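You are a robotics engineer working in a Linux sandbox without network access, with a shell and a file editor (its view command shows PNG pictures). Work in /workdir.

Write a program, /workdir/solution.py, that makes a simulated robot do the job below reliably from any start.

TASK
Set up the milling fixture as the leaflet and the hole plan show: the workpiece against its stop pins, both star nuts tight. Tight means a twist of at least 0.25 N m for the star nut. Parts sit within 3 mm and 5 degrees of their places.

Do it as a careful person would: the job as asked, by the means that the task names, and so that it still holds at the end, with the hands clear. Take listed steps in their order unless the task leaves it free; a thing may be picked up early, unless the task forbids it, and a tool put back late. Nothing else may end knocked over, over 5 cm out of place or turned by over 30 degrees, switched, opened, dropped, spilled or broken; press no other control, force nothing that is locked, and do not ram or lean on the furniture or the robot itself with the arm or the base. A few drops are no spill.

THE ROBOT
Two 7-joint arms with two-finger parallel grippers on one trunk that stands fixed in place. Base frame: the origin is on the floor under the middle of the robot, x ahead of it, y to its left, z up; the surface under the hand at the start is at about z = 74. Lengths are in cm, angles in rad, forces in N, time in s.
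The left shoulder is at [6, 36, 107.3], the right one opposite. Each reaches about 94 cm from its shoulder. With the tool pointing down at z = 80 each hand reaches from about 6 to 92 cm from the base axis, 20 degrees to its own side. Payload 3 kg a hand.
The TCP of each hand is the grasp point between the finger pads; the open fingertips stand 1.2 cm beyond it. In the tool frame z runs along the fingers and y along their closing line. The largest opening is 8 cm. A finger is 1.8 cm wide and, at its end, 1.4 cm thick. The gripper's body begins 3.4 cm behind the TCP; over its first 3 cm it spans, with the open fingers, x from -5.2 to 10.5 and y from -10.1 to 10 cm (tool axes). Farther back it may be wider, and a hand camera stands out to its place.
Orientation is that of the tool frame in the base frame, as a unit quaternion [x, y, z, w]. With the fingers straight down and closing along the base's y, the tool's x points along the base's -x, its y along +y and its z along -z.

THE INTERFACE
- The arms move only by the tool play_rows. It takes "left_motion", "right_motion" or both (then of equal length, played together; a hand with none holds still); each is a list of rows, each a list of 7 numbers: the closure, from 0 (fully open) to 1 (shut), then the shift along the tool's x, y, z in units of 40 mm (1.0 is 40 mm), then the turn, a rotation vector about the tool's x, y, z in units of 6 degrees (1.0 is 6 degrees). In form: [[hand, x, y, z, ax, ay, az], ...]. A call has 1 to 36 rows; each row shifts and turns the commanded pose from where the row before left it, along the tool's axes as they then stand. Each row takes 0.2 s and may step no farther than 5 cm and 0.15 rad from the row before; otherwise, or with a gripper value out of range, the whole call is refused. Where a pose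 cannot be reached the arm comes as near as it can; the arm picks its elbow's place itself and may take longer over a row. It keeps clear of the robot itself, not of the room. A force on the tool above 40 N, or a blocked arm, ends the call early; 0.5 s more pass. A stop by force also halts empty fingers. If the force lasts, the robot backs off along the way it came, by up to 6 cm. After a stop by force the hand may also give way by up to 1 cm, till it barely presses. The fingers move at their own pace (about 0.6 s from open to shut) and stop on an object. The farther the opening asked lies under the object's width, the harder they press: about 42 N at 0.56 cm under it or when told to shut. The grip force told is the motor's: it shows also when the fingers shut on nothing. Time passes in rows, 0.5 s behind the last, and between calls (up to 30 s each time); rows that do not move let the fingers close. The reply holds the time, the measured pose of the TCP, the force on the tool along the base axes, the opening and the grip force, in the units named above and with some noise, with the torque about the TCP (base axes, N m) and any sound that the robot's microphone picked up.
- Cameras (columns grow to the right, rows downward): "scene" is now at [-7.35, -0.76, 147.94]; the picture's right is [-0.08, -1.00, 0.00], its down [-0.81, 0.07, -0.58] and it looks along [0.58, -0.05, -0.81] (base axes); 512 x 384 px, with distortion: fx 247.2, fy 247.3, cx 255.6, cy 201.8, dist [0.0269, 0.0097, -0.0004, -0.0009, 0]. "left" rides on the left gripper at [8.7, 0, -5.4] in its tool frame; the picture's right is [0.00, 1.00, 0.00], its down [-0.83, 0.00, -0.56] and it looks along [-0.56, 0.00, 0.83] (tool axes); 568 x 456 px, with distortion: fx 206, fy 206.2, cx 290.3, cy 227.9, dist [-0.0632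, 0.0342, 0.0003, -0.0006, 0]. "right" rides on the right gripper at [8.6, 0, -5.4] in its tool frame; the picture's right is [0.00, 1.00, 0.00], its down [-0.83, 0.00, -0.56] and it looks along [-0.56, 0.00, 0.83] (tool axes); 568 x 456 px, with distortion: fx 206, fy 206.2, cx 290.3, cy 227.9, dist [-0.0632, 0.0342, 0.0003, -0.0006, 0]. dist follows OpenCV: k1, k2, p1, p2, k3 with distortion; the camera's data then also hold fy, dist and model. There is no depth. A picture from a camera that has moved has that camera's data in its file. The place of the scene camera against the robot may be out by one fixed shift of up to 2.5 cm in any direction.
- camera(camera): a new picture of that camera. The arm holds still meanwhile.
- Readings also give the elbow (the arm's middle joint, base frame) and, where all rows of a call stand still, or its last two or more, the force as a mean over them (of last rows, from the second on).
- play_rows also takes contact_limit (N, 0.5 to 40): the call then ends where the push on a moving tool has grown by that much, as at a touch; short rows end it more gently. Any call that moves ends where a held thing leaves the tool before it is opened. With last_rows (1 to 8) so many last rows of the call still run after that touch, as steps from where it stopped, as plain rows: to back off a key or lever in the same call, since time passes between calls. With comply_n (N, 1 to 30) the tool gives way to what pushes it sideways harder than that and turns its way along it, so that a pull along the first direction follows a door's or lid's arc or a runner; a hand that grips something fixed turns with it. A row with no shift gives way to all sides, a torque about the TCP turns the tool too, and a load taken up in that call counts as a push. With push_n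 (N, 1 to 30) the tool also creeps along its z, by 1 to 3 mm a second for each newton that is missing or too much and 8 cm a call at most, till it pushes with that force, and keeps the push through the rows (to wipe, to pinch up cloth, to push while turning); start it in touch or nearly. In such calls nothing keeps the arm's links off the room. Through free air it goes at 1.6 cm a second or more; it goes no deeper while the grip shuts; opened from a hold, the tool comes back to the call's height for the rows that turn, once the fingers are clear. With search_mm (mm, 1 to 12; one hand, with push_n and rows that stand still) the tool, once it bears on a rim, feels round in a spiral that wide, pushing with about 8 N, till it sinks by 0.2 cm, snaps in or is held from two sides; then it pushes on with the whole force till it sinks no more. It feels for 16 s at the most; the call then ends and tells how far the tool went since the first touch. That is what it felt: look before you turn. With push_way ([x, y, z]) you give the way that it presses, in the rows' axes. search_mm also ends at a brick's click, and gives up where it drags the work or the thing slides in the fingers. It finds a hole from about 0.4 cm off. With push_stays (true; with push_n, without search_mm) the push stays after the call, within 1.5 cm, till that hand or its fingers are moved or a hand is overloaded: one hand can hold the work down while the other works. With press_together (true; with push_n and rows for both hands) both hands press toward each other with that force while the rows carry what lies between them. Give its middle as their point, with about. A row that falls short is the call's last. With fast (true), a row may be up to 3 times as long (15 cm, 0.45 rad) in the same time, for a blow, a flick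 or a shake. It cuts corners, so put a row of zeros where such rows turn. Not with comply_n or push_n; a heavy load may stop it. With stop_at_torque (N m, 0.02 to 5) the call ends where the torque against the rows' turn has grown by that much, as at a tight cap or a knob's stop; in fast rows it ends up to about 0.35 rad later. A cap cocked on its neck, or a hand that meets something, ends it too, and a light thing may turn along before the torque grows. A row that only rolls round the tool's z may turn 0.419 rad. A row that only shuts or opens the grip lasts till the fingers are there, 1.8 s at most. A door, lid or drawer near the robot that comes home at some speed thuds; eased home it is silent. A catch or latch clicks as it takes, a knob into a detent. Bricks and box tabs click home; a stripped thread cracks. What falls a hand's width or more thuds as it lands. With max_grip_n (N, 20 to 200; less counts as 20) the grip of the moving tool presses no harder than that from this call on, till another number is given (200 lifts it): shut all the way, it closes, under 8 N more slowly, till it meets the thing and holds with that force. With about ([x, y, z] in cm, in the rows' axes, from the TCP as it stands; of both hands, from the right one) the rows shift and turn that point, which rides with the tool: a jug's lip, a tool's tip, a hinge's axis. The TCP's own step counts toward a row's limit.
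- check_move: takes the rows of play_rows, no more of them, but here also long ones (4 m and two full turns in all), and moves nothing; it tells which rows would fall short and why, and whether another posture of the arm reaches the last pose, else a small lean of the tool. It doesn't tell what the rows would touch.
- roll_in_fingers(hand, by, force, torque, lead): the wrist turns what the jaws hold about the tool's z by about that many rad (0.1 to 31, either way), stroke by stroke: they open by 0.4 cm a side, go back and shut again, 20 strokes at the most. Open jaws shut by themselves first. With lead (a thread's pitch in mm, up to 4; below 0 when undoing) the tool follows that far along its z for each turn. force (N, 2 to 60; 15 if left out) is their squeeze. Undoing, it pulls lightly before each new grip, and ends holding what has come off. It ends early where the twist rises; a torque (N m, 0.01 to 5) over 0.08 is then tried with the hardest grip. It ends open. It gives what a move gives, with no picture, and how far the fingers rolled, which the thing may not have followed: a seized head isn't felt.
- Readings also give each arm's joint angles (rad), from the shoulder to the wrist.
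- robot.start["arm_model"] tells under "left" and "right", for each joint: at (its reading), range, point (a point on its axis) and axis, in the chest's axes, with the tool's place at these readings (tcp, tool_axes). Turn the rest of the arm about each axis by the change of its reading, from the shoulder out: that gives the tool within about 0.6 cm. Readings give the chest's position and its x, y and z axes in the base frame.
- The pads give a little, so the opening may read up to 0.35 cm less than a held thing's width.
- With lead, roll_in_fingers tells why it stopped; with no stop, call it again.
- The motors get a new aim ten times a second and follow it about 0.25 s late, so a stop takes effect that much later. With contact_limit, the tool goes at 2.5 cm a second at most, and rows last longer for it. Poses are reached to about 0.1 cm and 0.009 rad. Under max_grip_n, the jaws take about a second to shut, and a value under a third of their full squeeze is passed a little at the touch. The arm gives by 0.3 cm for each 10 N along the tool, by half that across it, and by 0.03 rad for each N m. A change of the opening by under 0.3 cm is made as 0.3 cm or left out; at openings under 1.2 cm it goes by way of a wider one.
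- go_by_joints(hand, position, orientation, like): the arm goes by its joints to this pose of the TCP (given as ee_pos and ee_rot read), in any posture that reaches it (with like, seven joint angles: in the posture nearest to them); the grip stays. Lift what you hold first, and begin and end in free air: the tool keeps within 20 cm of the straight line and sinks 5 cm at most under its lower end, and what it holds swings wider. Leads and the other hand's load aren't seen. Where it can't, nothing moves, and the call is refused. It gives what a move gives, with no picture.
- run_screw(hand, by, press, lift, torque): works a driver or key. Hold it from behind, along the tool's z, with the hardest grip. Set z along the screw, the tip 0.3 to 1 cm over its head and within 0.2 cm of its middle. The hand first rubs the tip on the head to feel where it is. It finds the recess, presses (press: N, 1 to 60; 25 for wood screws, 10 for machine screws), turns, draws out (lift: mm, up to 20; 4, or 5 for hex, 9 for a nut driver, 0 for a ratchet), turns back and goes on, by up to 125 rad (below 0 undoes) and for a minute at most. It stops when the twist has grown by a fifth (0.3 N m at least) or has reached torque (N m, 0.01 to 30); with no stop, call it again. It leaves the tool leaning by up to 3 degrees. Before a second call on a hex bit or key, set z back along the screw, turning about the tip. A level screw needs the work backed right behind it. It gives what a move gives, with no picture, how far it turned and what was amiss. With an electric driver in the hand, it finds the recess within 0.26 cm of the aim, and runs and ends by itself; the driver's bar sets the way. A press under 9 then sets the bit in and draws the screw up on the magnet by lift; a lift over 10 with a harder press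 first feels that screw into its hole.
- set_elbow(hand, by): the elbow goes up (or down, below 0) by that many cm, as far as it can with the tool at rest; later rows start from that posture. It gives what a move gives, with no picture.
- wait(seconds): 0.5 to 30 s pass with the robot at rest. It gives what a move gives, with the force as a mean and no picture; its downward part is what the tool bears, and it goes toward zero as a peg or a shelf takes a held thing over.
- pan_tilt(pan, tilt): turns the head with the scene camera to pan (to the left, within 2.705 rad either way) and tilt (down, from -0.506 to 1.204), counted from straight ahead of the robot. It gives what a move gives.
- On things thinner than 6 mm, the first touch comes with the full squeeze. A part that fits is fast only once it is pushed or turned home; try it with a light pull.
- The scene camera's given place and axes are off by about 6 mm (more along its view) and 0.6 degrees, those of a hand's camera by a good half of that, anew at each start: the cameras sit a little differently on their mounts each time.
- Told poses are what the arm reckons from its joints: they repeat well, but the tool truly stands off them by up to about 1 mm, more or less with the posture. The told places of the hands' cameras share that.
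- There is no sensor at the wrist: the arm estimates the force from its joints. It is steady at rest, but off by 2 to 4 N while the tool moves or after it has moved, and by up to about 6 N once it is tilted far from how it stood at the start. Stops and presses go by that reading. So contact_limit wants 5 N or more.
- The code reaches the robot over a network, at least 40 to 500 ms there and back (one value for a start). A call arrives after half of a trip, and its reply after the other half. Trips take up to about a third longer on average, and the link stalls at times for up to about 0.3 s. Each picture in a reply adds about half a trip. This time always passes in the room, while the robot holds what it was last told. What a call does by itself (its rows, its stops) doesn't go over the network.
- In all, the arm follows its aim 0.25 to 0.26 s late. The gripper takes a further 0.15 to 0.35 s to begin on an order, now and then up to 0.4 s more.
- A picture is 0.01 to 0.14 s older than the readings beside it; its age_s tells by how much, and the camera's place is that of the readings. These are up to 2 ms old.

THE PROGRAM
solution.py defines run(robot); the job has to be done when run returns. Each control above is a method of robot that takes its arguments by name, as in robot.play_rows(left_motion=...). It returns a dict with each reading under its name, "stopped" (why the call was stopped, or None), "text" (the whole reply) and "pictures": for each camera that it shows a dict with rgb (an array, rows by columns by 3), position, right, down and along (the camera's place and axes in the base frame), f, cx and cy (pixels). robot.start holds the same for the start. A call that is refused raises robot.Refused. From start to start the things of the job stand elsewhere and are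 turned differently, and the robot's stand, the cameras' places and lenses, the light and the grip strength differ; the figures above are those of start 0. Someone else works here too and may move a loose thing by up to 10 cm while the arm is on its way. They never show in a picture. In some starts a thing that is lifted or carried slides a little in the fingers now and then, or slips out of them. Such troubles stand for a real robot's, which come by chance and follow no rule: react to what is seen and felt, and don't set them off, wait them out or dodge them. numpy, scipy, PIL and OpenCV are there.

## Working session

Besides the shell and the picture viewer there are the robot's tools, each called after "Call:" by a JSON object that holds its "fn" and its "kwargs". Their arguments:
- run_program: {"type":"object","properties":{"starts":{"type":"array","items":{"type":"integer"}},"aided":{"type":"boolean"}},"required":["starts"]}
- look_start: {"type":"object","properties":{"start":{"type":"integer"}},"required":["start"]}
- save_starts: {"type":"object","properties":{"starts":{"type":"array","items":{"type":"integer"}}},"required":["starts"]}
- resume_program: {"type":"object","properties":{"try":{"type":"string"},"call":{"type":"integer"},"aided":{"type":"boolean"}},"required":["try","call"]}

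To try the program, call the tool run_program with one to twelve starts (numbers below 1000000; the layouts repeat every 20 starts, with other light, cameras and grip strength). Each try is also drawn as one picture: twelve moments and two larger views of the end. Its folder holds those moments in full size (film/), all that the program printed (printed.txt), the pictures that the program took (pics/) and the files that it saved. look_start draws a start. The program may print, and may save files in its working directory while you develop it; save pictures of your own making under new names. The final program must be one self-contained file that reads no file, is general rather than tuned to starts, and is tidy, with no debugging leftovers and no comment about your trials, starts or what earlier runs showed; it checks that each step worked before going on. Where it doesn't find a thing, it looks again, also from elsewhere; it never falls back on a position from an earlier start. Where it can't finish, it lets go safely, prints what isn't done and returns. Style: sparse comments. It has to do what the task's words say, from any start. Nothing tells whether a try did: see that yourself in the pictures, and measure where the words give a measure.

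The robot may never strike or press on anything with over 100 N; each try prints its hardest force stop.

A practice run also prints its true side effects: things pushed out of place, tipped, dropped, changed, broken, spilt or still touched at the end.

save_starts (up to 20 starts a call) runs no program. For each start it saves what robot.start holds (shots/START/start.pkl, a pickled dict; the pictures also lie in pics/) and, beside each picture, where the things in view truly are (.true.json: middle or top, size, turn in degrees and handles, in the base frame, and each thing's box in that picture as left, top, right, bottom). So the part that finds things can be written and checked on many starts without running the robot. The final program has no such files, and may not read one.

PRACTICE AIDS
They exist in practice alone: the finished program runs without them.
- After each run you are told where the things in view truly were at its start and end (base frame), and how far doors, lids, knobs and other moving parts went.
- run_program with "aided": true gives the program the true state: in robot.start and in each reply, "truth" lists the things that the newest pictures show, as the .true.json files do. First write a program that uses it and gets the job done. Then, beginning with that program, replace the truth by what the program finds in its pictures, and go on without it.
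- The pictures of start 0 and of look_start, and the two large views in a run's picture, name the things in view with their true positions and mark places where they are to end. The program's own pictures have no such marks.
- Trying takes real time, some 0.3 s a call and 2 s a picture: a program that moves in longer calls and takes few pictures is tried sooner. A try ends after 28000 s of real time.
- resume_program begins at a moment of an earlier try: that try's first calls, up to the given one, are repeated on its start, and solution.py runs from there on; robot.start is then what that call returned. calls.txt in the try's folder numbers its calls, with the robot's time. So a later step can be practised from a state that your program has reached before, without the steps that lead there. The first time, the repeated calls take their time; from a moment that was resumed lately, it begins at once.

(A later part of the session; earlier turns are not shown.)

```bash
cd /workdir; python3 -c "
import pickle,numpy as np
for i in range(20):
    d=pickle.load(open(f'shots/{i}/start.pkl','rb'))
    print(i,d['left_ee_pos'],d['right_ee_pos'],d['left_ee_rot'],d['right_ee_rot'],d['head pan, tilt'],d['chest position'])
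    for c,p in d['pictures'].items(): print('    ',c,p['position'],p['along'],p['f'],p['cx'],p['cy'],p['rgb'].shape,p['dist'],p['model'],p['rgb'].mean().round())
"
```

```text
0 [41.85, 36.67, 100.13] [48.13, -6.04, 98.55] [0.002, 1.0, 0.0, 0.0] [0.0, 1.0, 0.0, 0.0] [-0.084, 0.948] [-0.01, 0.0, 107.3]
     scene [ -7.35  -0.76 147.94] [ 0.5817 -0.0485 -0.812 ] 247.2 255.6 201.8 (384, 512, 3) [ 0.0269  0.0097 -0.0004 -0.0009  0.    ] radial 122.0
     right [ 39.59  -6.06 103.92] [ 5.619e-01 -2.000e-04 -8.272e-01] 206.0 290.3 227.9 (456, 568, 3) [-0.0632  0.0342  0.0003 -0.0006  0.    ] radial 117.0
     left [ 33.22  36.66 105.56] [ 0.5619 -0.0014 -0.8272] 206.0 290.3 227.9 (456, 568, 3) [-0.0632  0.0342  0.0003 -0.0006  0.    ] radial 122.0
1 [51.94, 20.6, 108.21] [60.46, -24.51, 102.88] [0.0, 1.0, -0.001, 0.0] [-0.002, 1.0, -0.001, -0.001] [-0.206, 0.97] [0.0, 0.0, 107.29]
     scene [ -7.69  -1.82 147.74] [ 0.5534 -0.1156 -0.8249] 241.9 255.6 201.8 (384, 512, 3) [ 0.0269  0.0097 -0.0004 -0.0009  0.    ] radial 115.0
     right [ 51.81 -24.64 108.25] [ 0.5605 -0.0014 -0.8281] 206.0 290.3 227.9 (456, 568, 3) [-0.0632  0.0342  0.0003 -0.0006  0.    ] radial 140.0
     left [ 43.29  20.57 113.61] [ 0.562  -0.0019 -0.8271] 206.0 290.3 227.9 (456, 568, 3) [-0.0632  0.0342  0.0003 -0.0006  0.    ] radial 113.0
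2 [49.63, 32.64, 100.09] [56.7, -22.75, 98.41] [0.0, 1.0, 0.0, -0.001] [0.0, 1.0, 0.0, 0.0] [0.012, 0.911] [0.0, -0.0, 107.29]
     scene [-7.0200e+00  1.1000e-01  1.4828e+02] [ 0.6128  0.0076 -0.7902] 260.1 255.6 201.8 (384, 512, 3) [ 0.0269  0.0097 -0.0004 -0.0009  0.    ] radial 195.0
     right [ 47.95 -22.85 103.79] [ 5.615e-01 -2.000e-04 -8.275e-01] 206.0 290.3 227.9 (456, 568, 3) [-0.0632  0.0342  0.0003 -0.0006  0.    ] radial 140.0
     left [ 40.93  32.6  105.52] [ 5.607e-01 -4.000e-04 -8.281e-01] 206.0 290.3 227.9 (456, 568, 3) [-0.0632  0.0342  0.0003 -0.0006  0.    ] radial 136.0
3 [52.84, 45.21, 103.87] [66.84, -1.95, 99.36] [0.001, 1.0, -0.001, 0.0] [-0.001, 1.0, 0.0, 0.0] [0.091, 0.904] [-0.0, -0.01, 107.28]
     scene [ -7.     0.85 148.35] [ 0.6154  0.0562 -0.7862] 257.8 255.6 201.8 (384, 512, 3) [ 0.0269  0.0097 -0.0004 -0.0009  0.    ] radial 120.0
     right [ 58.26  -2.01 104.72] [ 0.5616  0.0024 -0.8274] 206.0 290.3 227.9 (456, 568, 3) [-0.0632  0.0342  0.0003 -0.0006  0.    ] radial 135.0
     left [ 44.23  45.22 109.29] [ 5.615e-01 -8.000e-04 -8.275e-01] 206.0 290.3 227.9 (456, 568, 3) [-0.0632  0.0342  0.0003 -0.0006  0.    ] radial 103.0
4 [49.55, 22.82, 107.48] [59.66, -24.81, 106.94] [-0.001, 1.0, 0.0, 0.0] [0.0, 1.0, 0.0, 0.0] [-0.031, 1.04] [0.0, -0.01, 107.3]
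     scene [ -8.12  -0.27 147.15] [ 0.5065 -0.0161 -0.8621] 273.6 255.6 201.8 (384, 512, 3) [ 0.0269  0.0097 -0.0004 -0.0009  0.    ] radial 147.0
     right [ 50.9  -24.94 112.26] [ 0.5632 -0.0014 -0.8263] 206.0 290.3 227.9 (456, 568, 3) [-0.0632  0.0342  0.0003 -0.0006  0.    ] radial 160.0
     left [ 40.87  22.78 112.92] [ 0.5623 -0.001  -0.827 ] 206.0 290.3 227.9 (456, 568, 3) [-0.0632  0.0342  0.0003 -0.0006  0.    ] radial 160.0
5 [58.38, 32.86, 102.33] [55.97, -15.84, 105.99] [0.0, 1.0, 0.0, 0.0] [-0.001, 1.0, -0.001, 0.001] [-0.126, 1.045] [-0.0, 0.01, 107.31]
     scene [ -8.24  -1.04 147.1 ] [ 0.4978 -0.063  -0.865 ] 261.7 255.6 201.8 (384, 512, 3) [ 0.0269  0.0097 -0.0004 -0.0009  0.    ] radial 107.0
     right [ 47.17 -15.76 111.29] [ 0.5648 -0.0011 -0.8252] 206.0 290.3 227.9 (456, 568, 3) [-0.0632  0.0342  0.0003 -0.0006  0.    ] radial 124.0
     left [ 49.68  32.92 107.77] [ 0.5628 -0.0015 -0.8266] 206.0 290.3 227.9 (456, 568, 3) [-0.0632  0.0342  0.0003 -0.0006  0.    ] radial 135.0
6 [56.45, 22.25, 101.05] [51.06, -23.02, 104.42] [0.0, 1.0, 0.0, 0.0] [0.001, 1.0, 0.002, -0.001] [-0.075, 0.869] [-0.0, 0.0, 107.29]
     scene [ -6.71  -0.74 148.69] [ 0.6443 -0.0485 -0.7633] 259.2 255.6 201.8 (384, 512, 3) [ 0.0269  0.0097 -0.0004 -0.0009  0.    ] radial 134.0
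     right [ 42.34 -22.89 109.75] [ 0.5617  0.0018 -0.8274] 206.0 290.3 227.9 (456, 568, 3) [-0.0632  0.0342  0.0003 -0.0006  0.    ] radial 137.0
     left [ 47.76  22.29 106.5 ] [ 5.616e-01  2.000e-04 -8.274e-01] 206.0 290.3 227.9 (456, 568, 3) [-0.0632  0.0342  0.0003 -0.0006  0.    ] radial 129.0
7 [61.16, 23.32, 105.05] [50.68, -22.55, 103.64] [-0.001, 1.0, 0.0, 0.0] [0.0, 1.0, 0.001, 0.0] [-0.115, 0.906] [0.02, 0.01, 107.3]
     scene [ -7.04  -1.09 148.34] [ 0.6132 -0.0708 -0.7867] 215.8 255.6 201.8 (384, 512, 3) [ 0.0269  0.0097 -0.0004 -0.0009  0.    ] radial 114.0
     right [ 42.03 -22.46 108.99] [ 0.5621  0.001  -0.8271] 206.0 290.3 227.9 (456, 568, 3) [-0.0632  0.0342  0.0003 -0.0006  0.    ] radial 101.0
     left [ 52.51  23.35 110.49] [ 5.624e-01  6.000e-04 -8.269e-01] 206.0 290.3 227.9 (456, 568, 3) [-0.0632  0.0342  0.0003 -0.0006  0.    ] radial 111.0
8 [41.32, 36.81, 107.92] [55.17, -3.41, 108.7] [0.0, 1.0, 0.0, 0.0] [-0.001, 1.0, 0.0, 0.001] [-0.096, 0.965] [0.0, 0.01, 107.3]
     scene [ -7.5   -0.85 147.79] [ 0.567  -0.0547 -0.8219] 273.9 255.6 201.8 (384, 512, 3) [ 0.0269  0.0097 -0.0004 -0.0009  0.    ] radial 147.0
     right [ 46.47  -3.32 114.02] [ 5.632e-01  2.000e-04 -8.263e-01] 206.0 290.3 227.9 (456, 568, 3) [-0.0632  0.0342  0.0003 -0.0006  0.    ] radial 127.0
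     left [ 32.67  36.87 113.33] [ 0.5631 -0.0015 -0.8264] 206.0 290.3 227.9 (456, 568, 3) [-0.0632  0.0342  0.0003 -0.0006  0.    ] radial 136.0
9 [58.7, 32.61, 103.45] [62.36, -25.42, 98.83] [0.0, 1.0, 0.0, 0.0] [0.0, 1.0, 0.0, 0.0] [-0.178, 0.883] [-0.0, -0.01, 107.3]
     scene [ -6.95  -1.71 148.54] [ 0.6241 -0.1125 -0.7732] 244.4 255.6 201.8 (384, 512, 3) [ 0.0269  0.0097 -0.0004 -0.0009  0.    ] radial 130.0
     right [ 53.81 -25.42 104.16] [ 5.622e-01  8.000e-04 -8.271e-01] 206.0 290.3 227.9 (456, 568, 3) [-0.0632  0.0342  0.0003 -0.0006  0.    ] radial 127.0
     left [ 50.08  32.6  108.86] [ 0.5628  0.0011 -0.8266] 206.0 290.3 227.9 (456, 568, 3) [-0.0632  0.0342  0.0003 -0.0006  0.    ] radial 106.0
10 [53.01, 20.73, 98.92] [49.27, -29.14, 101.57] [0.001, 1.0, 0.0, 0.0] [0.0, 1.0, 0.0, 0.0] [-0.112, 0.918] [-0.01, -0.01, 107.29]
     scene [ -7.13  -1.05 148.21] [ 0.6035 -0.0677 -0.7945] 253.6 255.6 201.8 (384, 512, 3) [ 0.0269  0.0097 -0.0004 -0.0009  0.    ] radial 110.0
     right [ 40.51 -29.19 106.91] [ 0.5631  0.0015 -0.8265] 206.0 290.3 227.9 (456, 568, 3) [-0.0632  0.0342  0.0003 -0.0006  0.    ] radial 151.0
     left [ 44.3   20.7  104.37] [ 5.620e-01  4.000e-04 -8.272e-01] 206.0 290.3 227.9 (456, 568, 3) [-0.0632  0.0342  0.0003 -0.0006  0.    ] radial 103.0
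11 [62.53, 15.25, 104.77] [55.14, -24.21, 108.31] [0.0, 1.0, 0.0, 0.0] [0.0, 1.0, 0.0, 0.0] [-0.206, 0.937] [0.0, -0.02, 107.32]
     scene [ -7.43  -1.88 148.03] [ 0.5789 -0.1213 -0.8063] 261.9 255.6 201.8 (384, 512, 3) [ 0.0269  0.0097 -0.0004 -0.0009  0.    ] radial 105.0
     right [ 46.61 -24.17 113.64] [ 5.612e-01 -6.000e-04 -8.277e-01] 206.0 290.3 227.9 (456, 568, 3) [-0.0632  0.0342  0.0003 -0.0006  0.    ] radial 114.0
     left [ 53.95  15.25 110.21] [ 5.611e-01 -8.000e-04 -8.278e-01] 206.0 290.3 227.9 (456, 568, 3) [-0.0632  0.0342  0.0003 -0.0006  0.    ] radial 70.0
12 [53.2, 28.92, 102.92] [60.96, -23.87, 107.64] [0.0, 1.0, 0.0, 0.0] [0.0, 1.0, 0.0, 0.0] [-0.045, 0.88] [-0.0, 0.01, 107.31]
     scene [ -6.78  -0.43 148.59] [ 0.6374 -0.0282 -0.77  ] 227.8 255.6 201.8 (384, 512, 3) [ 0.0269  0.0097 -0.0004 -0.0009  0.    ] radial 142.0
     right [ 52.22 -23.83 113.01] [ 5.630e-01 -3.000e-04 -8.265e-01] 206.0 290.3 227.9 (456, 568, 3) [-0.0632  0.0342  0.0003 -0.0006  0.    ] radial 147.0
     left [ 44.51  28.94 108.34] [ 0.5626 -0.     -0.8268] 206.0 290.3 227.9 (456, 568, 3) [-0.0632  0.0342  0.0003 -0.0006  0.    ] radial 147.0
13 [43.13, 42.66, 107.16] [63.48, -2.53, 108.85] [0.0, 1.0, 0.0, 0.0] [0.0, 1.0, 0.0, 0.0] [0.155, 0.927] [0.0, -0.0, 107.3]
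     scene [ -7.26   1.42 148.13] [ 0.5929  0.0926 -0.7999] 196.9 255.6 201.8 (384, 512, 3) [ 0.0269  0.0097 -0.0004 -0.0009  0.    ] radial 130.0
     right [ 54.85  -2.64 114.21] [ 0.5635  0.0011 -0.8261] 206.0 290.3 227.9 (456, 568, 3) [-0.0632  0.0342  0.0003 -0.0006  0.    ] radial 117.0
     left [ 34.45  42.61 112.62] [ 0.5628  0.0009 -0.8266] 206.0 290.3 227.9 (456, 568, 3) [-0.0632  0.0342  0.0003 -0.0006  0.    ] radial 108.0
14 [65.27, 18.27, 99.2] [58.95, -29.29, 108.44] [-0.001, 1.0, 0.0, -0.001] [0.0, 1.0, 0.0, 0.0] [-0.129, 0.81] [0.0, -0.01, 107.3]
     scene [ -6.35  -1.31 149.26] [ 0.6833 -0.0891 -0.7247] 195.2 255.6 201.8 (384, 512, 3) [ 0.0269  0.0097 -0.0004 -0.0009  0.    ] radial 124.0
     right [ 50.12 -29.23 113.79] [ 0.5633  0.0009 -0.8263] 206.0 290.3 227.9 (456, 568, 3) [-0.0632  0.0342  0.0003 -0.0006  0.    ] radial 116.0
     left [ 56.54  18.29 104.65] [ 0.5617  0.0024 -0.8274] 206.0 290.3 227.9 (456, 568, 3) [-0.0632  0.0342  0.0003 -0.0006  0.    ] radial 108.0
15 [50.21, 21.17, 102.42] [60.29, -18.53, 104.94] [0.0, 1.0, 0.0, 0.0] [0.0, 1.0, 0.0, -0.001] [-0.073, 0.908] [-0.0, -0.0, 107.3]
     scene [ -7.01  -0.7  148.32] [ 0.6145 -0.045  -0.7877] 218.4 255.6 201.8 (384, 512, 3) [ 0.0269  0.0097 -0.0004 -0.0009  0.    ] radial 140.0
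     right [ 51.57 -18.65 110.29] [ 5.612e-01  4.000e-04 -8.276e-01] 206.0 290.3 227.9 (456, 568, 3) [-0.0632  0.0342  0.0003 -0.0006  0.    ] radial 166.0
     left [ 41.52  21.1  107.87] [ 5.615e-01 -2.000e-04 -8.275e-01] 206.0 290.3 227.9 (456, 568, 3) [-0.0632  0.0342  0.0003 -0.0006  0.    ] radial 145.0
16 [63.67, 24.46, 107.93] [51.03, -23.02, 103.87] [0.0, 1.0, -0.001, -0.001] [0.0, 1.0, 0.0, 0.0] [-0.213, 0.908] [-0.01, -0.0, 107.28]
     scene [ -7.2   -1.99 148.31] [ 0.6019 -0.1298 -0.7879] 207.1 255.6 201.8 (384, 512, 3) [ 0.0269  0.0097 -0.0004 -0.0009  0.    ] radial 119.0
     right [ 42.31 -23.15 109.2 ] [ 5.619e-01  2.000e-04 -8.272e-01] 206.0 290.3 227.9 (456, 568, 3) [-0.0632  0.0342  0.0003 -0.0006  0.    ] radial 150.0
     left [ 54.99  24.41 113.37] [ 0.5603 -0.0013 -0.8282] 206.0 290.3 227.9 (456, 568, 3) [-0.0632  0.0342  0.0003 -0.0006  0.    ] radial 138.0
17 [42.22, 32.26, 104.93] [55.38, -11.36, 100.84] [0.001, 1.0, 0.001, 0.001] [0.0, 1.0, 0.0, -0.002] [-0.063, 0.942] [-0.0, -0.01, 107.29]
     scene [ -7.29  -0.58 148.  ] [ 0.5871 -0.0373 -0.8087] 197.6 255.6 201.8 (384, 512, 3) [ 0.0269  0.0097 -0.0004 -0.0009  0.    ] radial 113.0
     right [ 46.65 -11.23 106.21] [ 5.605e-01 -3.000e-04 -8.282e-01] 206.0 290.3 227.9 (456, 568, 3) [-0.0632  0.0342  0.0003 -0.0006  0.    ] radial 103.0
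     left [ 33.51  32.32 110.34] [ 5.636e-01  2.000e-04 -8.261e-01] 206.0 290.3 227.9 (456, 568, 3) [-0.0632  0.0342  0.0003 -0.0006  0.    ] radial 109.0
18 [58.17, 30.5, 100.5] [62.0, -19.06, 104.7] [-0.001, 1.0, 0.0, 0.0] [0.0, 1.0, 0.0, 0.0] [-0.04, 0.853] [0.0, 0.01, 107.3]
     scene [ -6.58  -0.39 148.84] [ 0.6573 -0.026  -0.7532] 238.8 255.6 201.8 (384, 512, 3) [ 0.0269  0.0097 -0.0004 -0.0009  0.    ] radial 110.0
     right [ 53.16 -19.13 110.05] [ 5.631e-01  2.000e-04 -8.264e-01] 206.0 290.3 227.9 (456, 568, 3) [-0.0632  0.0342  0.0003 -0.0006  0.    ] radial 109.0
     left [ 49.45  30.46 105.93] [ 0.5626 -0.     -0.8268] 206.0 290.3 227.9 (456, 568, 3) [-0.0632  0.0342  0.0003 -0.0006  0.    ] radial 104.0
19 [40.85, 3.86, 106.55] [49.5, -41.19, 98.97] [0.0, 1.0, 0.0, 0.0] [-0.001, 1.0, 0.0, 0.001] [-0.175, 0.965] [0.02, 0.0, 107.29]
     scene [ -7.6   -1.56 147.79] [ 0.5609 -0.0991 -0.8219] 206.9 255.6 201.8 (384, 512, 3) [ 0.0269  0.0097 -0.0004 -0.0009  0.    ] radial 155.0
     right [ 40.85 -41.31 104.28] [ 0.5639  0.001  -0.8258] 206.0 290.3 227.9 (456, 568, 3) [-0.0632  0.0342  0.0003 -0.0006  0.    ] radial 128.0
     left [ 32.19   3.83 111.95] [ 0.563   0.0014 -0.8265] 206.0 290.3 227.9 (456, 568, 3) [-0.0632  0.0342  0.0003 -0.0006  0.    ] radial 124.0
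```

```bash
mkdir -p /workdir/dev && cd /workdir && cat > dev/base.py <<'EOF'
import math, pickle
import numpy as np
import cv2
from scipy.spatial.transform import Rotation as Rot

DOWN = np.diag([-1.0, 1.0, -1.0])

def rz(a):
    return Rot.from_rotvec([0, 0, a]).as_matrix()
def ry(a):
    return Rot.from_rotvec([0, a, 0]).as_matrix()
def rx(a):
    return Rot.from_rotvec([a, 0, 0]).as_matrix()

class Bot:
    def __init__(s, robot):
        s.r = robot
        s.last = robot.start
        s.grip = {'left': 0.0, 'right': 0.0}
        s.n = 0
    def pose(s, h):
        return np.array(s.last[h + '_ee_pos'], float), Rot.from_quat(s.last[h + '_ee_rot']).as_matrix()
    def rows(s, h, p1, R1, g=None, step=4.0, ang=0.13):
        p0, R0 = s.pose(h)
        if R1 is None: R1 = R0
        g = s.grip[h] if g is None else g
        rv = Rot.from_matrix(R0.T @ R1).as_rotvec()
        d = np.array(p1, float) - p0
        n = max(1, math.ceil(np.linalg.norm(d) / step), math.ceil(np.linalg.norm(rv) / ang))
        out = []
        for i in range(n):
            Ri = R0 @ Rot.from_rotvec(rv * i / n).as_matrix()
            out.append([g] + list(Ri.T @ d / n / 4.0) + list(rv / n / math.radians(6)))
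        return out
    def play(s, h, rows, **kw):
        for i in range(0, len(rows), 36):
            s.last = s.r.play_rows(**{h + '_motion': [[float(v) for v in r] for r in rows[i:i + 36]]}, **kw)
            if s.last['stopped']:
                print('stopped', s.last['stopped']); break
        s.grip[h] = rows[-1][0]
        return s.last
    def move(s, h, p, R=None, g=None, step=4.0, **kw):
        s.play(h, s.rows(h, p, R, g, step), **kw)
        q, Q = s.pose(h)
        print(h, 'to', np.round(p, 2), 'err', np.round(q - p, 2), '' if R is None else np.round(Rot.from_matrix(Q @ R.T).as_rotvec(), 3), 'F', s.last[h + '_wrist_force'], 'w', s.last[h + '_width'], 't', s.last['time'], list(s.last['pictures']))
        return s.last
    def look(s, c, name=None):
        r = s.r.camera(camera=c)
        if name:
            pickle.dump(r, open(name + '.pkl', 'wb'))
        return r['pictures'][c]
EOF
cat > dev/e1.py <<'EOF'
def run(robot):
    b = Bot(robot)
    print(robot.start.get('truth'))
    print([m for m in dir(robot) if not m.startswith('_')])
    r = b.move('right', [50, -18, 100], DOWN)
    print(r['text'])
    print(r.keys())
    b.move('left', [50, 28, 100], DOWN)
    T = ry(-0.45) @ DOWN
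    for p in ([58, -16, 98], [64, -10, 97], [64, -22, 97], [62, -10, 90], [62, -22, 90]):
        b.move('right', p, T)
        b.look('right')
    b.move('right', [45, -35, 100], DOWN)
    for p in ([58, 22, 98], [62, 22, 90]):
        b.move('left', p, T)
        b.look('left')
    b.move('left', [52, 2, 90], ry(0.596) @ DOWN)
    r = robot.camera(camera='left')
    print(r['text'], r.keys())
    b.move('left', [45, 45, 110], DOWN)
    b.look('scene')
EOF
cat dev/base.py dev/e1.py > solution.py
```

```text
(no output)
```

Call:
{"fn": "run_program", "kwargs": {"starts": [0], "aided": true}}

```text
start 0: the program ran to its end; ended at 24 s after 21 calls; force stops 0; side effects: none; picture: runs/003_start0/film.png
truly, at the start (base frame, cm): rest pad middle [53.0, 47.6, 75.3], turned 109.0 degrees; rest pad middle [40.3, 33.2, 75.3], turned 42.0 degrees; rest pad middle [32.6, 8.0, 75.3], turned 59.0 degrees; stop pin middle [40.3, 37.5, 75.9], turned 131.0 degrees; stop pin middle [38.5, 21.7, 75.9], turned -106.0 degrees; stop pin middle [58.7, 35.9, 75.9], turned 123.0 degrees; heel post middle [38.1, 44.0, 76.3], turned -127.0 degrees; heel post middle [60.2, 20.9, 76.3], turned -61.0 degrees; datum ball middle [59.2, 50.4, 76.5], turned 28.0 degrees; tool setter middle [33.0, -1.9, 76.7], turned 83.0 degrees; aluminium workpiece middle [36.4, -39.8, 75.7], turned 33.0 degrees; strap clamp middle [35.0, -17.5, 74.6], turned -109.0 degrees; thick washer middle [41.2, -25.0, 74.4], turned 141.0 degrees; strap clamp middle [50.1, -56.9, 74.6], turned 147.0 degrees; thick washer middle [58.1, -24.4, 74.4], turned -171.0 degrees; star nut middle [53.2, -19.2, 75.1], turned -93.0 degrees
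truly, at the end (base frame, cm): rest pad middle [53.0, 47.6, 75.3], turned 109.0 degrees; rest pad middle [40.3, 33.2, 75.3], turned 42.0 degrees; rest pad middle [32.6, 8.0, 75.3], turned 59.0 degrees; stop pin middle [40.3, 37.5, 75.9], turned 131.0 degrees; stop pin middle [38.5, 21.7, 75.9], turned -106.0 degrees; stop pin middle [58.7, 35.9, 75.9], turned 123.0 degrees; heel post middle [38.1, 44.0, 76.3], turned -127.0 degrees; heel post middle [60.2, 20.9, 76.3], turned -61.0 degrees; datum ball middle [59.2, 50.4, 76.5], turned 28.0 degrees; tool setter middle [33.0, -1.9, 76.7], turned 83.0 degrees; aluminium workpiece middle [36.4, -39.8, 75.7], turned 33.0 degrees; strap clamp middle [35.0, -17.5, 74.6], turned -109.0 degrees; thick washer middle [41.2, -25.0, 74.4], turned 141.0 degrees; strap clamp middle [50.1, -56.9, 74.6], turned 147.0 degrees; thick washer middle [58.1, -24.4, 74.4], turned -171.0 degrees; star nut middle [53.2, -19.2, 75.1], turned -93.0 degrees
100] err [ 0.   -0.04  0.01] [0.002 0.    0.   ] F [0.1, 2.1, 0.7] w 8.0 t 1.6 []
time: 1.6
left_ee_pos: [41.85, 36.64, 100.13]
left_ee_rot: [0.002, 1.0, 0.0, 0.0]
left_wrist_force: [-0.6, -0.7, 0.0]
left_torque: [0.11, -0.09, 0.01]
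left_width: 8.0
left_grip_force: 0.0
left_joint angles: [-0.087, -0.496, 0.072, 2.759, 0.044, 0.88, -0.054]
left_elbow: [-1.69, 34.71, 138.99]
right_ee_pos: [50.0, -18.04, 100.01]
right_ee_rot: [0.0, 1.0, 0.001, 0.0]
right_wrist_force: [0.1, 2.1, 0.7]
right_torque: [-0.32, 0.13, -0.05]
right_width: 8.0
right_grip_force: 0.1
right_joint angles: [0.415, -0.122, -0.028, 2.409, -0.003, 0.855, 0.389]
right_elbow: [10.1, -34.51, 139.71]
right joints allow a turn about the tool's z of: [1.571, -4.014]
chest position: [-0.01, -0.01, 107.3]
chest axes: [[1.0, -0.0001, 0.0], [0.0001, 1.0, 0.0], [0.0, 0.0, 1.0]]
head pan, tilt: [-0.084, 0.948]
dict_keys(['stopped', 'text', 'time', 'left_ee_pos', 'left_ee_rot', 'left_wrist_force', 'left_torque', 'left_width', 'left_grip_force', 'left_joint angles', 'left_elbow', 'right_ee_pos', 'right_ee_rot', 'right_wrist_force', 'right_torque', 'right_width', 'right_grip_force', 'right_joint angles', 'right_elbow', "right joints allow a turn about the tool's z of", 'chest position', 'chest axes', 'head pan, tilt', 'truth', 'pictures'])
left to [ 50  28 100] err [ 0.04 -0.03  0.06] [ 0.002  0.004 -0.002] F [-0.6, 0.4, -0.1] w 8.0 t 2.9 []
right to [ 58 -16  98] err [0.03 0.03 0.01] [-0.002  0.002  0.002] F [-0.9, -0.3, 1.2] w 8.0 t 4.3 []
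right to [ 64 -10  97] err [-0.02  0.    0.06] [ 0.004 -0.002 -0.001] F [-1.7, -1.0, 1.0] w 8.0 t 5.8 []
right to [ 64 -22  97] err [0.07 0.13 0.01] [-0.002 -0.004  0.002] F [-0.6, -0.6, 0.5] w 8.0 t 8.3 []
right to [ 62 -10  90] err [-0.01 -0.24 -0.05] [-0.004  0.004 -0.001] F [0.4, 0.8, 0.6] w 8.0 t 10.8 []
right to [ 62 -22  90] err [-0.09  0.04 -0.12] [0.005 0.002 0.003] F [0.6, 1.4, 0.2] w 8.0 t 12.4 []
right to [ 45 -35 100] err [-0.08  0.14  0.05] [-0.002 -0.008 -0.006] F [0.4, 1.0, 0.0] w 8.0 t 14.4 []
left to [58 22 98] err [0.01 0.   0.03] [-0.001  0.002  0.004] F [0.2, -0.1, 0.5] w 8.0 t 15.9 []
left to [62 22 90] err [0.04 0.07 0.  ] [-0.002  0.002  0.002] F [0.0, -0.1, 0.5] w 8.0 t 17.4 []
left to [52  2 90] err [ 0.01  0.01 -0.08] [ 0.008 -0.008 -0.002] F [-0.3, 0.8, 1.3] w 8.0 t 20.1 []
taken dict_keys(['stopped', 'text', 'taken', 'truth', 'pictures'])
left to [ 45  45 110] err [ 0.05 -0.03 -0.24] [-0.004  0.006  0.006] F [-0.4, 0.2, -0.5] w 8.0 t 24.2 []
```

```bash
cd /workdir; ls -R runs/003_start0; cat runs/003_start0/calls.txt | cut -c1-200 | head -8; head -c 3000 runs/003_start0/printed.txt | tail -c 900; python3 -c "
import cv2, numpy as np,glob
fs=sorted(glob.glob('runs/003_start0/pics/*right.png'))[-5:]+sorted(glob.glob('runs/003_start0/pics/*left.png'))[-3:]
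print(fs)
ims=[cv2.imread(f)[::-1,::-1] for f in fs]; ims.append(ims[0]*0)
cv2.imwrite('v/a.png',np.vstack([np.hstack(ims[j*3:j*3+3]) for j in range(3)]))
"
```

```text
runs/003_start0:
calls.txt
film
film.png
pics
printed.txt
solution.py

runs/003_start0/film:
00_0s.png
01_6s.png
02_6s.png
03_11s.png
04_11s.png
05_16s.png
06_16s.png
07_24s.png
08_24s.png
09_24s.png
10_24s.png
11_24s.png

runs/003_start0/pics:
000_left.json
000_left.png
000_right.json
000_right.png
000_scene.json
000_scene.png
004_right.json
004_right.png
007_right.json
007_right.png
009_right.json
009_right.png
011_right.json
011_right.png
014_right.json
014_right.png
017_left.json
017_left.png
020_left.json
020_left.png
022_left.json
022_left.png
025_scene.json
025_scene.png
1 1.6 s play_rows
2 2.9 s play_rows
3 4.3 s play_rows
4 4.5 s camera
5 5.8 s play_rows
6 6.0 s camera
7 8.3 s play_rows
8 8.5 s camera
': [74.0, 76.2]}]
['Refused', 'start']
right to [ 50 -18 100] err [ 0.   -0.04  0.01] [0.002 0.    0.   ] F [0.1, 2.1, 0.7] w 8.0 t 1.6 []
time: 1.6
left_ee_pos: [41.85, 36.64, 100.13]
left_ee_rot: [0.002, 1.0, 0.0, 0.0]
left_wrist_force: [-0.6, -0.7, 0.0]
left_torque: [0.11, -0.09, 0.01]
left_width: 8.0
left_grip_force: 0.0
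left_joint angles: [-0.087, -0.496, 0.072, 2.759, 0.044, 0.88, -0.054]
left_elbow: [-1.69, 34.71, 138.99]
right_ee_pos: [50.0, -18.04, 100.01]
right_ee_rot: [0.0, 1.0, 0.001, 0.0]
right_wrist_force: [0.1, 2.1, 0.7]
right_torque: [-0.32, 0.13, -0.05]
right_width: 8.0
right_grip_force: 0.1
right_joint angles: [0.415, -0.122, -0.028, 2.409, -0.003, 0.855, 0.389]
right_elbow: [10.1, -34.51, 139.71]
right joints allow a turn about the tool's z of: [1.571, -4.014]
chest position: [-0.01, -0.01, 107.3]
chest axes: [[1.0, -0.0001, 0.0], [0.0001, 1.0, 0.0], [0.0, 0.0, 1.0]]
h['runs/003_start0/pics/004_right.png', 'runs/003_start0/pics/007_right.png', 'runs/003_start0/pics/009_right.png', 'runs/003_start0/pics/011_right.png', 'runs/003_start0/pics/014_right.png', 'runs/003_start0/pics/017_left.png', 'runs/003_start0/pics/020_left.png', 'runs/003_start0/pics/022_left.png']
```

View /workdir/v/a.png

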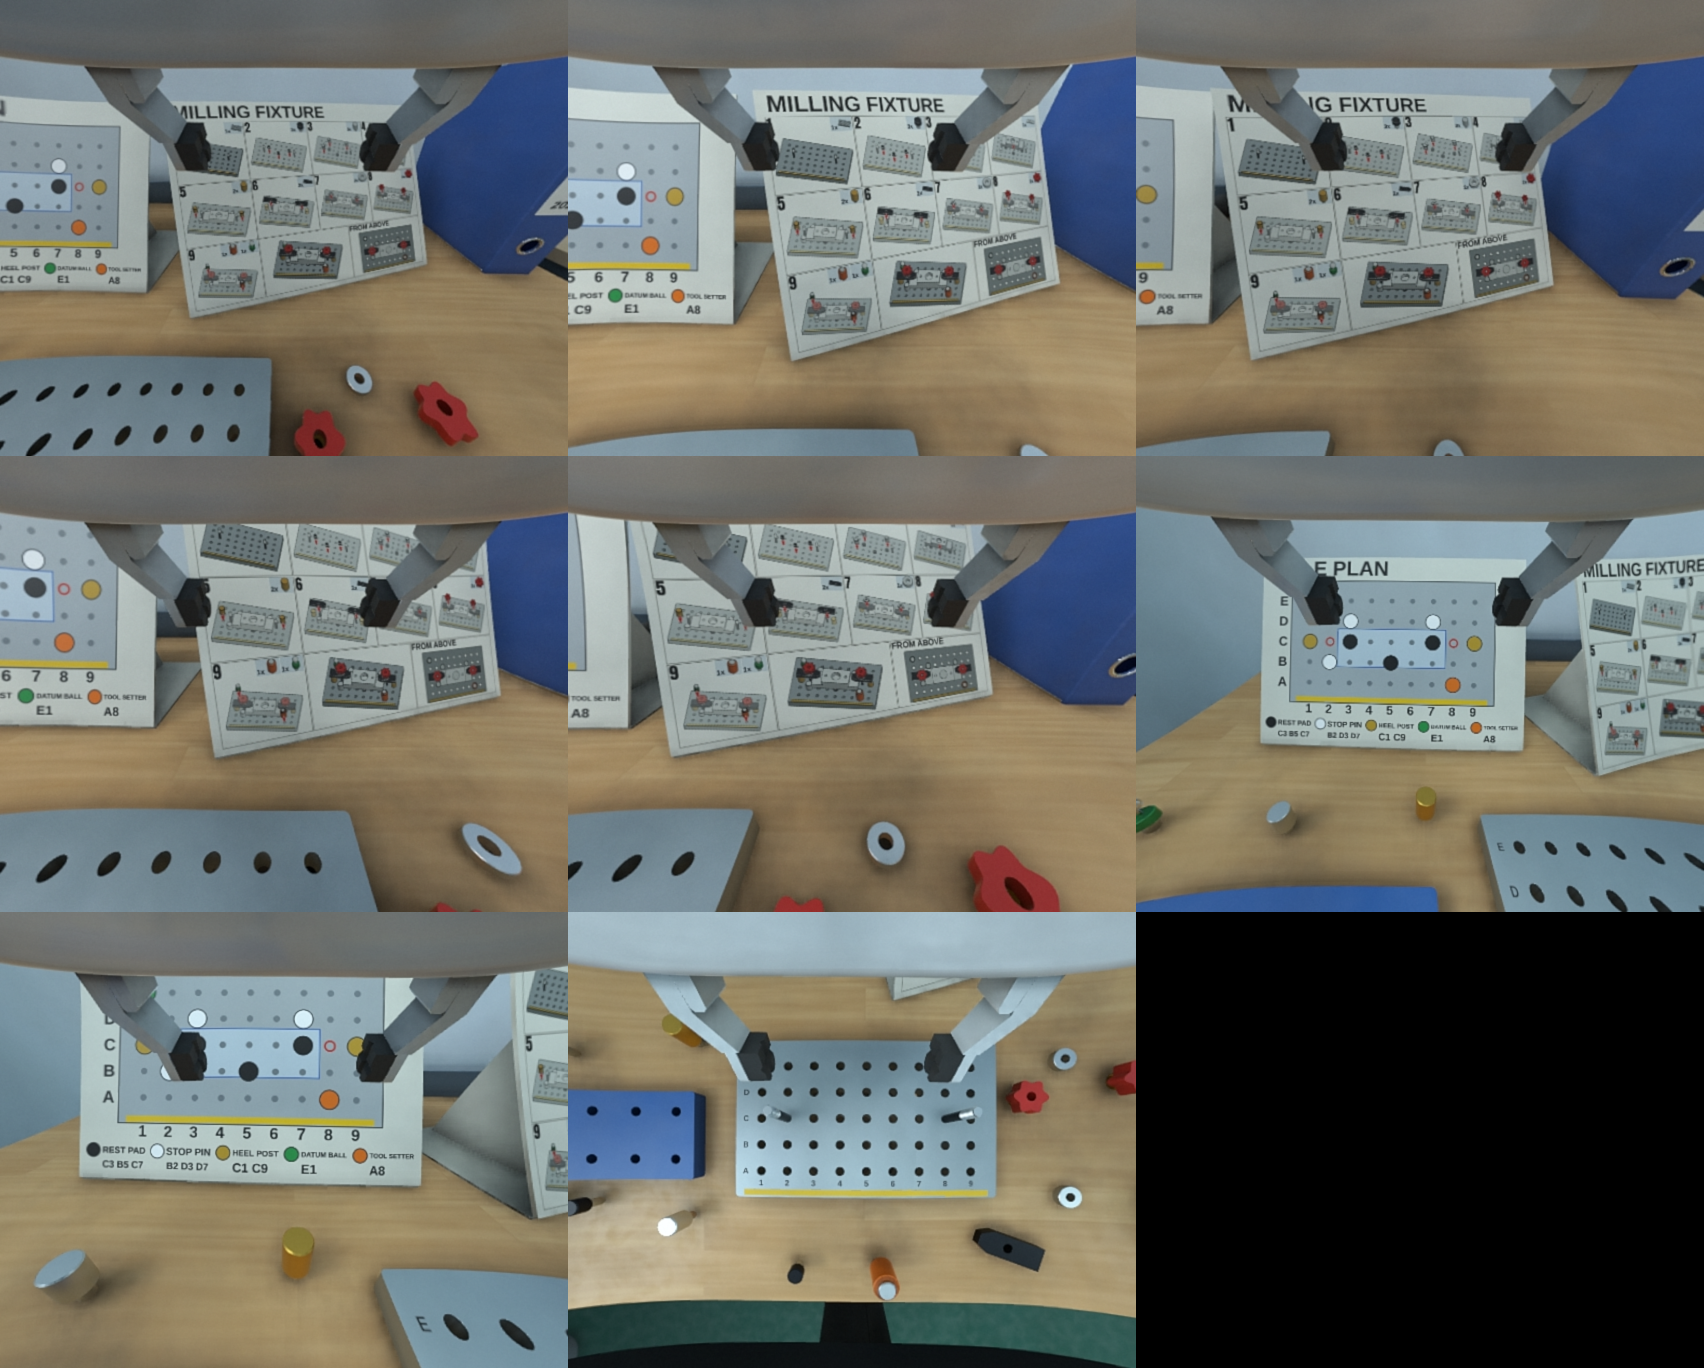

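```bash
cd /workdir; cat > dev/cam.py <<'EOF'
import json, numpy as np, cv2
class Cam:
    def __init__(s, d):
        if isinstance(d, str):
            f=d.replace('.png','').replace('.json','')
            d=json.load(open(f+'.json')); d['rgb']=cv2.imread(f+'.png')[:,:,::-1].copy()
        s.p=np.array(d['position'],float)
        R=np.array([d['right'],d['down'],d['along']],float).T
        u,_,v=np.linalg.svd(R); s.R=u@v
        s.K=np.array([[d['f'],0,d['cx']],[0,d['fy'],d['cy']],[0,0,1.]]); s.dist=np.array(d['dist'],float); s.rgb=d['rgb']
    def proj(s,P):
        P=np.asarray(P,float); q=(P-s.p)@s.R
        x=q[...,0]/q[...,2]; y=q[...,1]/q[...,2]; r=x*x+y*y; k1,k2,p1,p2,k3=s.dist
        g=1+k1*r+k2*r*r+k3*r**3
        return np.stack([s.K[0,0]*(x*g+2*p1*x*y+p2*(r+2*x*x))+s.K[0,2], s.K[1,1]*(y*g+p1*(r+2*y*y)+2*p2*x*y)+s.K[1,2]],-1)
    def ray(s,uv):
        uv=np.asarray(uv,float); n=cv2.undistortPointsIter(uv.reshape(-1,1,2),s.K,s.dist,None,None,(3,50,1e-9)).reshape(uv.shape)
        d=np.concatenate([n,np.ones(n.shape[:-1]+(1,))],-1)@s.R.T
        return d/np.linalg.norm(d,axis=-1,keepdims=True)
    def hit(s,uv,z):
        d=s.ray(uv); return s.p+d*((z-s.p[2])/d[...,2])[...,None]
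def tri(obs):
    A=np.zeros((3,3));b=np.zeros(3)
    for c,uv in obs:
        d=c.ray(uv);M=np.eye(3)-np.outer(d,d);A+=M;b+=M@c.p
    return np.linalg.solve(A,b)
def ortho(c,o,ex,ey,w,h,res):
    X,Y=np.meshgrid(np.arange(int(w*res))/res,np.arange(int(h*res))/res)
    P=np.array(o)+X[...,None]*np.array(ex)+Y[...,None]*np.array(ey)
    uv=c.proj(P).astype(np.float32)
    return cv2.remap(c.rgb,uv[...,0],uv[...,1],cv2.INTER_CUBIC)
EOF
cd dev; python3 -c "
from cam import *
f=lambda u,v:(567-u,455-v)
a=Cam('../runs/003_start0/pics/007_right');b=Cam('../runs/003_start0/pics/009_right')
print(a.hit(f(224,360),74),a.hit(f(492,283),74))
print(tri([(a,f(184,91)),(b,f(1211-1136,88))]),tri([(a,f(472,91)),(b,f(1530-1136,98))]))
c=Cam('../runs/003_start0/pics/022_left')
print(c.hit([f(761-568,1170-912),f(971-568,1171-912),f(971-568,1067-912),f(788-568,1067-912)],76))
d=Cam('../runs/003_start0/pics/017_left')
print(tri([(c,f(788-568,1067-912)),(d,f(1551-1136,848-456))]))
print(d.hit([f(1261-1136,744-456),f(1523-1136,750-456)],74))
"
```

```text
[66.04005943 -4.04284358 74.        ] [ 77.46463188 -44.50933147  74.        ]
[ 80.76499636   0.26005431 100.09971979] [ 91.48148712 -40.21387548 100.27212068]
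[[ 44.5227685   11.67085124  76.        ]
 [ 44.311954   -12.3207935   76.        ]
 [ 56.24855162 -12.46524978  76.        ]
 [ 56.28396373   8.56618596  76.        ]]
[56.56986045  8.67183392 75.6921493 ]
[[71.29734045 46.89005377 74.        ]
 [70.32862223  4.56294481 74.        ]]
```

```bash
cd /workdir; cat > dev/e2.py <<'EOF'
def campose(c, yaw, pitch):
    R = rz(yaw) @ ry(0.596 - (math.pi / 2 - pitch)) @ DOWN
    return np.array(c) - R @ np.array([8.65, 0, -5.4]), R
def run(robot):
    b = Bot(robot)
    o = np.array([66.04, -4.04, 74]); ex = np.array([11.42, -40.47, 0]) / 42.05; ey = np.array([14.7, 4.3, 26.1]) / 30.26
    n = np.cross(ex, ey)
    yaw = math.atan2(-n[1], -n[0])
    b.move('left', [42, 45, 100], DOWN)
    b.move('right', [55, -15, 100], DOWN)
    for v in (24.5, 16, 8):
        for u in (6, 16, 26, 36):
            p, R = campose(o + ex * u + ey * (v + 2) + n * 12.5, yaw, 0.52)
            b.move('right', p, R); b.look('right')
    b.move('right', [52, -30, 95], DOWN)
    def side(h, P, yaw, d=12, z=80.5):
        c = [P[0] - d * math.cos(yaw), P[1] - d * math.sin(yaw), z]
        p, R = campose(c, yaw, 0.45)
        b.move(h, p + [0, 0, 8], R); b.move(h, p, R); b.look(h); b.move(h, p + [0, 0, 8], R)
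    side('right', [58.1, -24.4], 0.0, 11)
    side('right', [53.2, -19.2], 0.9, 11)
    side('right', [50.1, -56.9], -0.9, 11)
    side('right', [36.4, -39.8], -1.0, 13, 82)
    side('right', [33, -1.9], 1.0, 13, 82)
    side('right', [50, -9.4], 0.0, 13, 85)
    b.move('right', [42, -40, 100], DOWN)
    side('left', [59.2, 50.4], 0.0, 12, 81.5)
    side('left', [38.1, 44], -0.3, 12, 81)
    side('left', [40.3, 35], -0.1, 12, 80.5)
    side('left', [32.6, 8], -0.8, 12, 80)
    b.move('left', [42, 45, 100], DOWN)
EOF
cat dev/base.py dev/e2.py > solution.py
```

```text
(no output)
```

Call:
{"fn": "run_program", "kwargs": {"starts": [0]}}

```text
start 0: the program ran to its end; ended at 92 s after 69 calls; force stops 0; side effects: none; picture: runs/004_start0/film.png
truly, at the start (base frame, cm): rest pad middle [53.0, 47.6, 75.3], turned 109.0 degrees; rest pad middle [40.3, 33.2, 75.3], turned 42.0 degrees; rest pad middle [32.6, 8.0, 75.3], turned 59.0 degrees; stop pin middle [40.3, 37.5, 75.9], turned 131.0 degrees; stop pin middle [38.5, 21.7, 75.9], turned -106.0 degrees; stop pin middle [58.7, 35.9, 75.9], turned 123.0 degrees; heel post middle [38.1, 44.0, 76.3], turned -127.0 degrees; heel post middle [60.2, 20.9, 76.3], turned -61.0 degrees; datum ball middle [59.2, 50.4, 76.5], turned 28.0 degrees; tool setter middle [33.0, -1.9, 76.7], turned 83.0 degrees; aluminium workpiece middle [36.4, -39.8, 75.7], turned 33.0 degrees; strap clamp middle [35.0, -17.5, 74.6], turned -109.0 degrees; thick washer middle [41.2, -25.0, 74.4], turned 141.0 degrees; strap clamp middle [50.1, -56.9, 74.6], turned 147.0 degrees; thick washer middle [58.1, -24.4, 74.4], turned -171.0 degrees; star nut middle [53.2, -19.2, 75.1], turned -93.0 degrees
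truly, at the end (base frame, cm): rest pad middle [40.3, 33.2, 75.3], turned 42.0 degrees; rest pad middle [32.6, 8.0, 75.3], turned 59.0 degrees; stop pin middle [38.5, 21.7, 75.9], turned -106.0 degrees; stop pin middle [58.7, 35.9, 75.9], turned 123.0 degrees; heel post middle [60.2, 20.9, 76.3], turned -61.0 degrees; tool setter middle [33.0, -1.9, 76.7], turned 83.0 degrees; aluminium workpiece middle [36.4, -39.8, 75.7], turned 33.0 degrees; strap clamp middle [35.0, -17.5, 74.6], turned -109.0 degrees; thick washer middle [41.2, -25.0, 74.4], turned 141.0 degrees; strap clamp middle [50.1, -56.9, 74.6], turned 147.0 degrees; thick washer middle [58.1, -24.4, 74.4], turned -171.0 degrees; star nut middle [53.2, -19.2, 75.1], turned -93.0 degrees; star nut middle [55.4, -30.8, 75.1], turned 161.0 degrees; pin stand middle [48.5, 32.0, 75.0], turned -90.0 degrees
66] err [ 1.81 -2.29 -0.14] [0.003 0.001 0.01 ] F [1.1, -1.3, 0.3] w 8.0 t 49.8 []
right to [ 34.88 -37.44  81.66] err [ 0.05 -0.02  0.01] [0.003 0.    0.001] F [0.2, 0.2, 1.5] w 8.0 t 51.0 []
right to [ 34.88 -37.44  89.66] err [-0.    0.08  0.01] [-0.001  0.002  0.002] F [1.3, 1.1, 0.4] w 8.0 t 54.4 []
right to [31.48 -4.26 89.66] err [ 0.06  0.03 -0.11] [-0.005 -0.002  0.003] F [-0.9, -0.1, 1.2] w 8.0 t 58.3 []
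right to [31.48 -4.26 81.66] err [ 0.06 -0.04  0.03] [-0.001 -0.003 -0.003] F [0.3, 1.0, 1.2] w 8.0 t 59.6 []
right to [31.48 -4.26 89.66] err [-0.06  0.05 -0.03] [0.006 0.004 0.002] F [0.3, -0.4, 1.4] w 8.0 t 61.1 []
right to [47.19 -9.4  92.66] err [ 0.02 -0.08  0.05] [ 0.     0.001 -0.008] F [-0.2, 1.1, 1.2] w 8.0 t 63.5 []
right to [47.19 -9.4  84.66] err [ 0.05 -0.04  0.02] [-0.001 -0.001  0.002] F [0.1, 0.5, 1.8] w 8.0 t 64.8 []
right to [47.19 -9.4  92.66] err [-0.1   0.   -0.04] [0.002 0.003 0.001] F [0.9, 0.9, -0.2] w 8.0 t 66.1 []
right to [ 42 -40 100] err [0.11 0.11 0.07] [-0.002 -0.002  0.   ] F [-0.5, 0.4, -0.4] w 8.0 t 69.1 []
left to [57.39 50.4  89.16] err [-0.02  0.12 -0.02] [ 0.003 -0.001  0.003] F [-0.3, -1.9, 0.4] w 8.0 t 71.0 []
left to [57.39 50.4  81.16] err [ 0.02 -0.05 -0.01] [-0.003  0.003  0.003] F [0.5, -1.1, 0.1] w 8.0 t 72.2 []
left to [57.39 50.4  89.16] err [-0.06 -0.04  0.05] [-0.005  0.003  0.003] F [1.3, -0.6, -0.8] w 8.0 t 73.9 []
left to [36.37 44.53 88.66] err [-0.03  0.16 -0.11] [ 0.005 -0.006 -0.002] F [0.7, -0.4, -0.3] w 8.0 t 75.8 []
left to [36.37 44.53 80.66] err [ 0.07 -0.01  0.05] [ 0.002 -0.004 -0.005] F [-0.7, -1.8, 1.0] w 8.0 t 76.8 []
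left to [36.37 44.53 88.66] err [ 0.02 -0.04 -0.14] [-0.005  0.008  0.005] F [1.6, 0.3, -1.3] w 8.0 t 78.1 []
left to [38.5  35.18 88.16] err [-0.06  0.01  0.09] [ 0.007 -0.002 -0.002] F [-0.3, 0.5, -0.6] w 8.0 t 79.5 []
left to [38.5  35.18 80.16] err [ 0.01 -0.04 -0.01] [-0.004  0.    -0.001] F [0.7, 0.0, 0.6] w 8.0 t 81.5 []
left to [38.5  35.18 88.16] err [-0.    0.01 -0.05] [-0.006  0.003  0.001] F [0.3, -0.5, -2.0] w 8.0 t 83.5 []
left to [31.34  9.3  87.66] err [-0.05  0.03 -0.12] [ 0.006 -0.     0.004] F [-0.1, 0.1, 0.3] w 8.0 t 85.6 []
left to [31.34  9.3  79.66] err [ 0.03 -0.02 -0.03] [-0.    -0.003 -0.004] F [-0.2, -1.6, 0.7] w 8.0 t 86.7 []
left to [31.34  9.3  87.66] err [ 0.05 -0.01  0.02] [ 0.005  0.004 -0.003] F [0.0, -0.8, -0.7] w 8.0 t 88.2 []
left to [ 42  45 100] err [-0.24  0.04 -0.13] [-0.006 -0.002  0.004] F [-1.0, 0.8, -0.4] w 8.0 t 92.0 []
```

```bash
cd /workdir/dev; python3 -c "
from cam import *
import glob
fs=sorted(glob.glob('../runs/004_start0/pics/*right.png'))[1:]
o = np.array([66.04, -4.04, 74]); ex = np.array([11.42, -40.47, 0]) / 42.05; ey = np.array([14.7, 4.3, 26.1]) / 30.26
out=np.zeros((30*44,42*44,3),np.uint8)
k=0
for v0,v1 in ((30,18.8),(18.8,9.8),(9.8,0)):
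  for u0,u1 in ((0,11),(11,21),(21,31),(31,42)):
    c=Cam(fs[k]);k+=1
    im=ortho(c,o+ex*u0+ey*v0,ex,-ey,u1-u0,v0-v1,44)
    y=int((30-v0)*44);x=u0*44
    out[y:y+im.shape[0],x:x+im.shape[1]]=im
cv2.imwrite('../v/a.png',out[:,:,::-1])
fs=fs[12:]+sorted(glob.glob('../runs/004_start0/pics/*left.png'))[1:]
print(fs)
ims=[cv2.imread(f)[::-1,::-1][100:] for f in fs]; ims+=[ims[0]*0]*2
cv2.imwrite('../v/b.png',np.vstack([np.hstack(ims[j*3:j*3+3]) for j in range(4)]))
"
```

```text
['../runs/004_start0/pics/035_right.png', '../runs/004_start0/pics/040_right.png', '../runs/004_start0/pics/045_right.png', '../runs/004_start0/pics/050_right.png', '../runs/004_start0/pics/055_right.png', '../runs/004_start0/pics/060_right.png', '../runs/004_start0/pics/066_left.png', '../runs/004_start0/pics/071_left.png', '../runs/004_start0/pics/076_left.png', '../runs/004_start0/pics/081_left.png']
```

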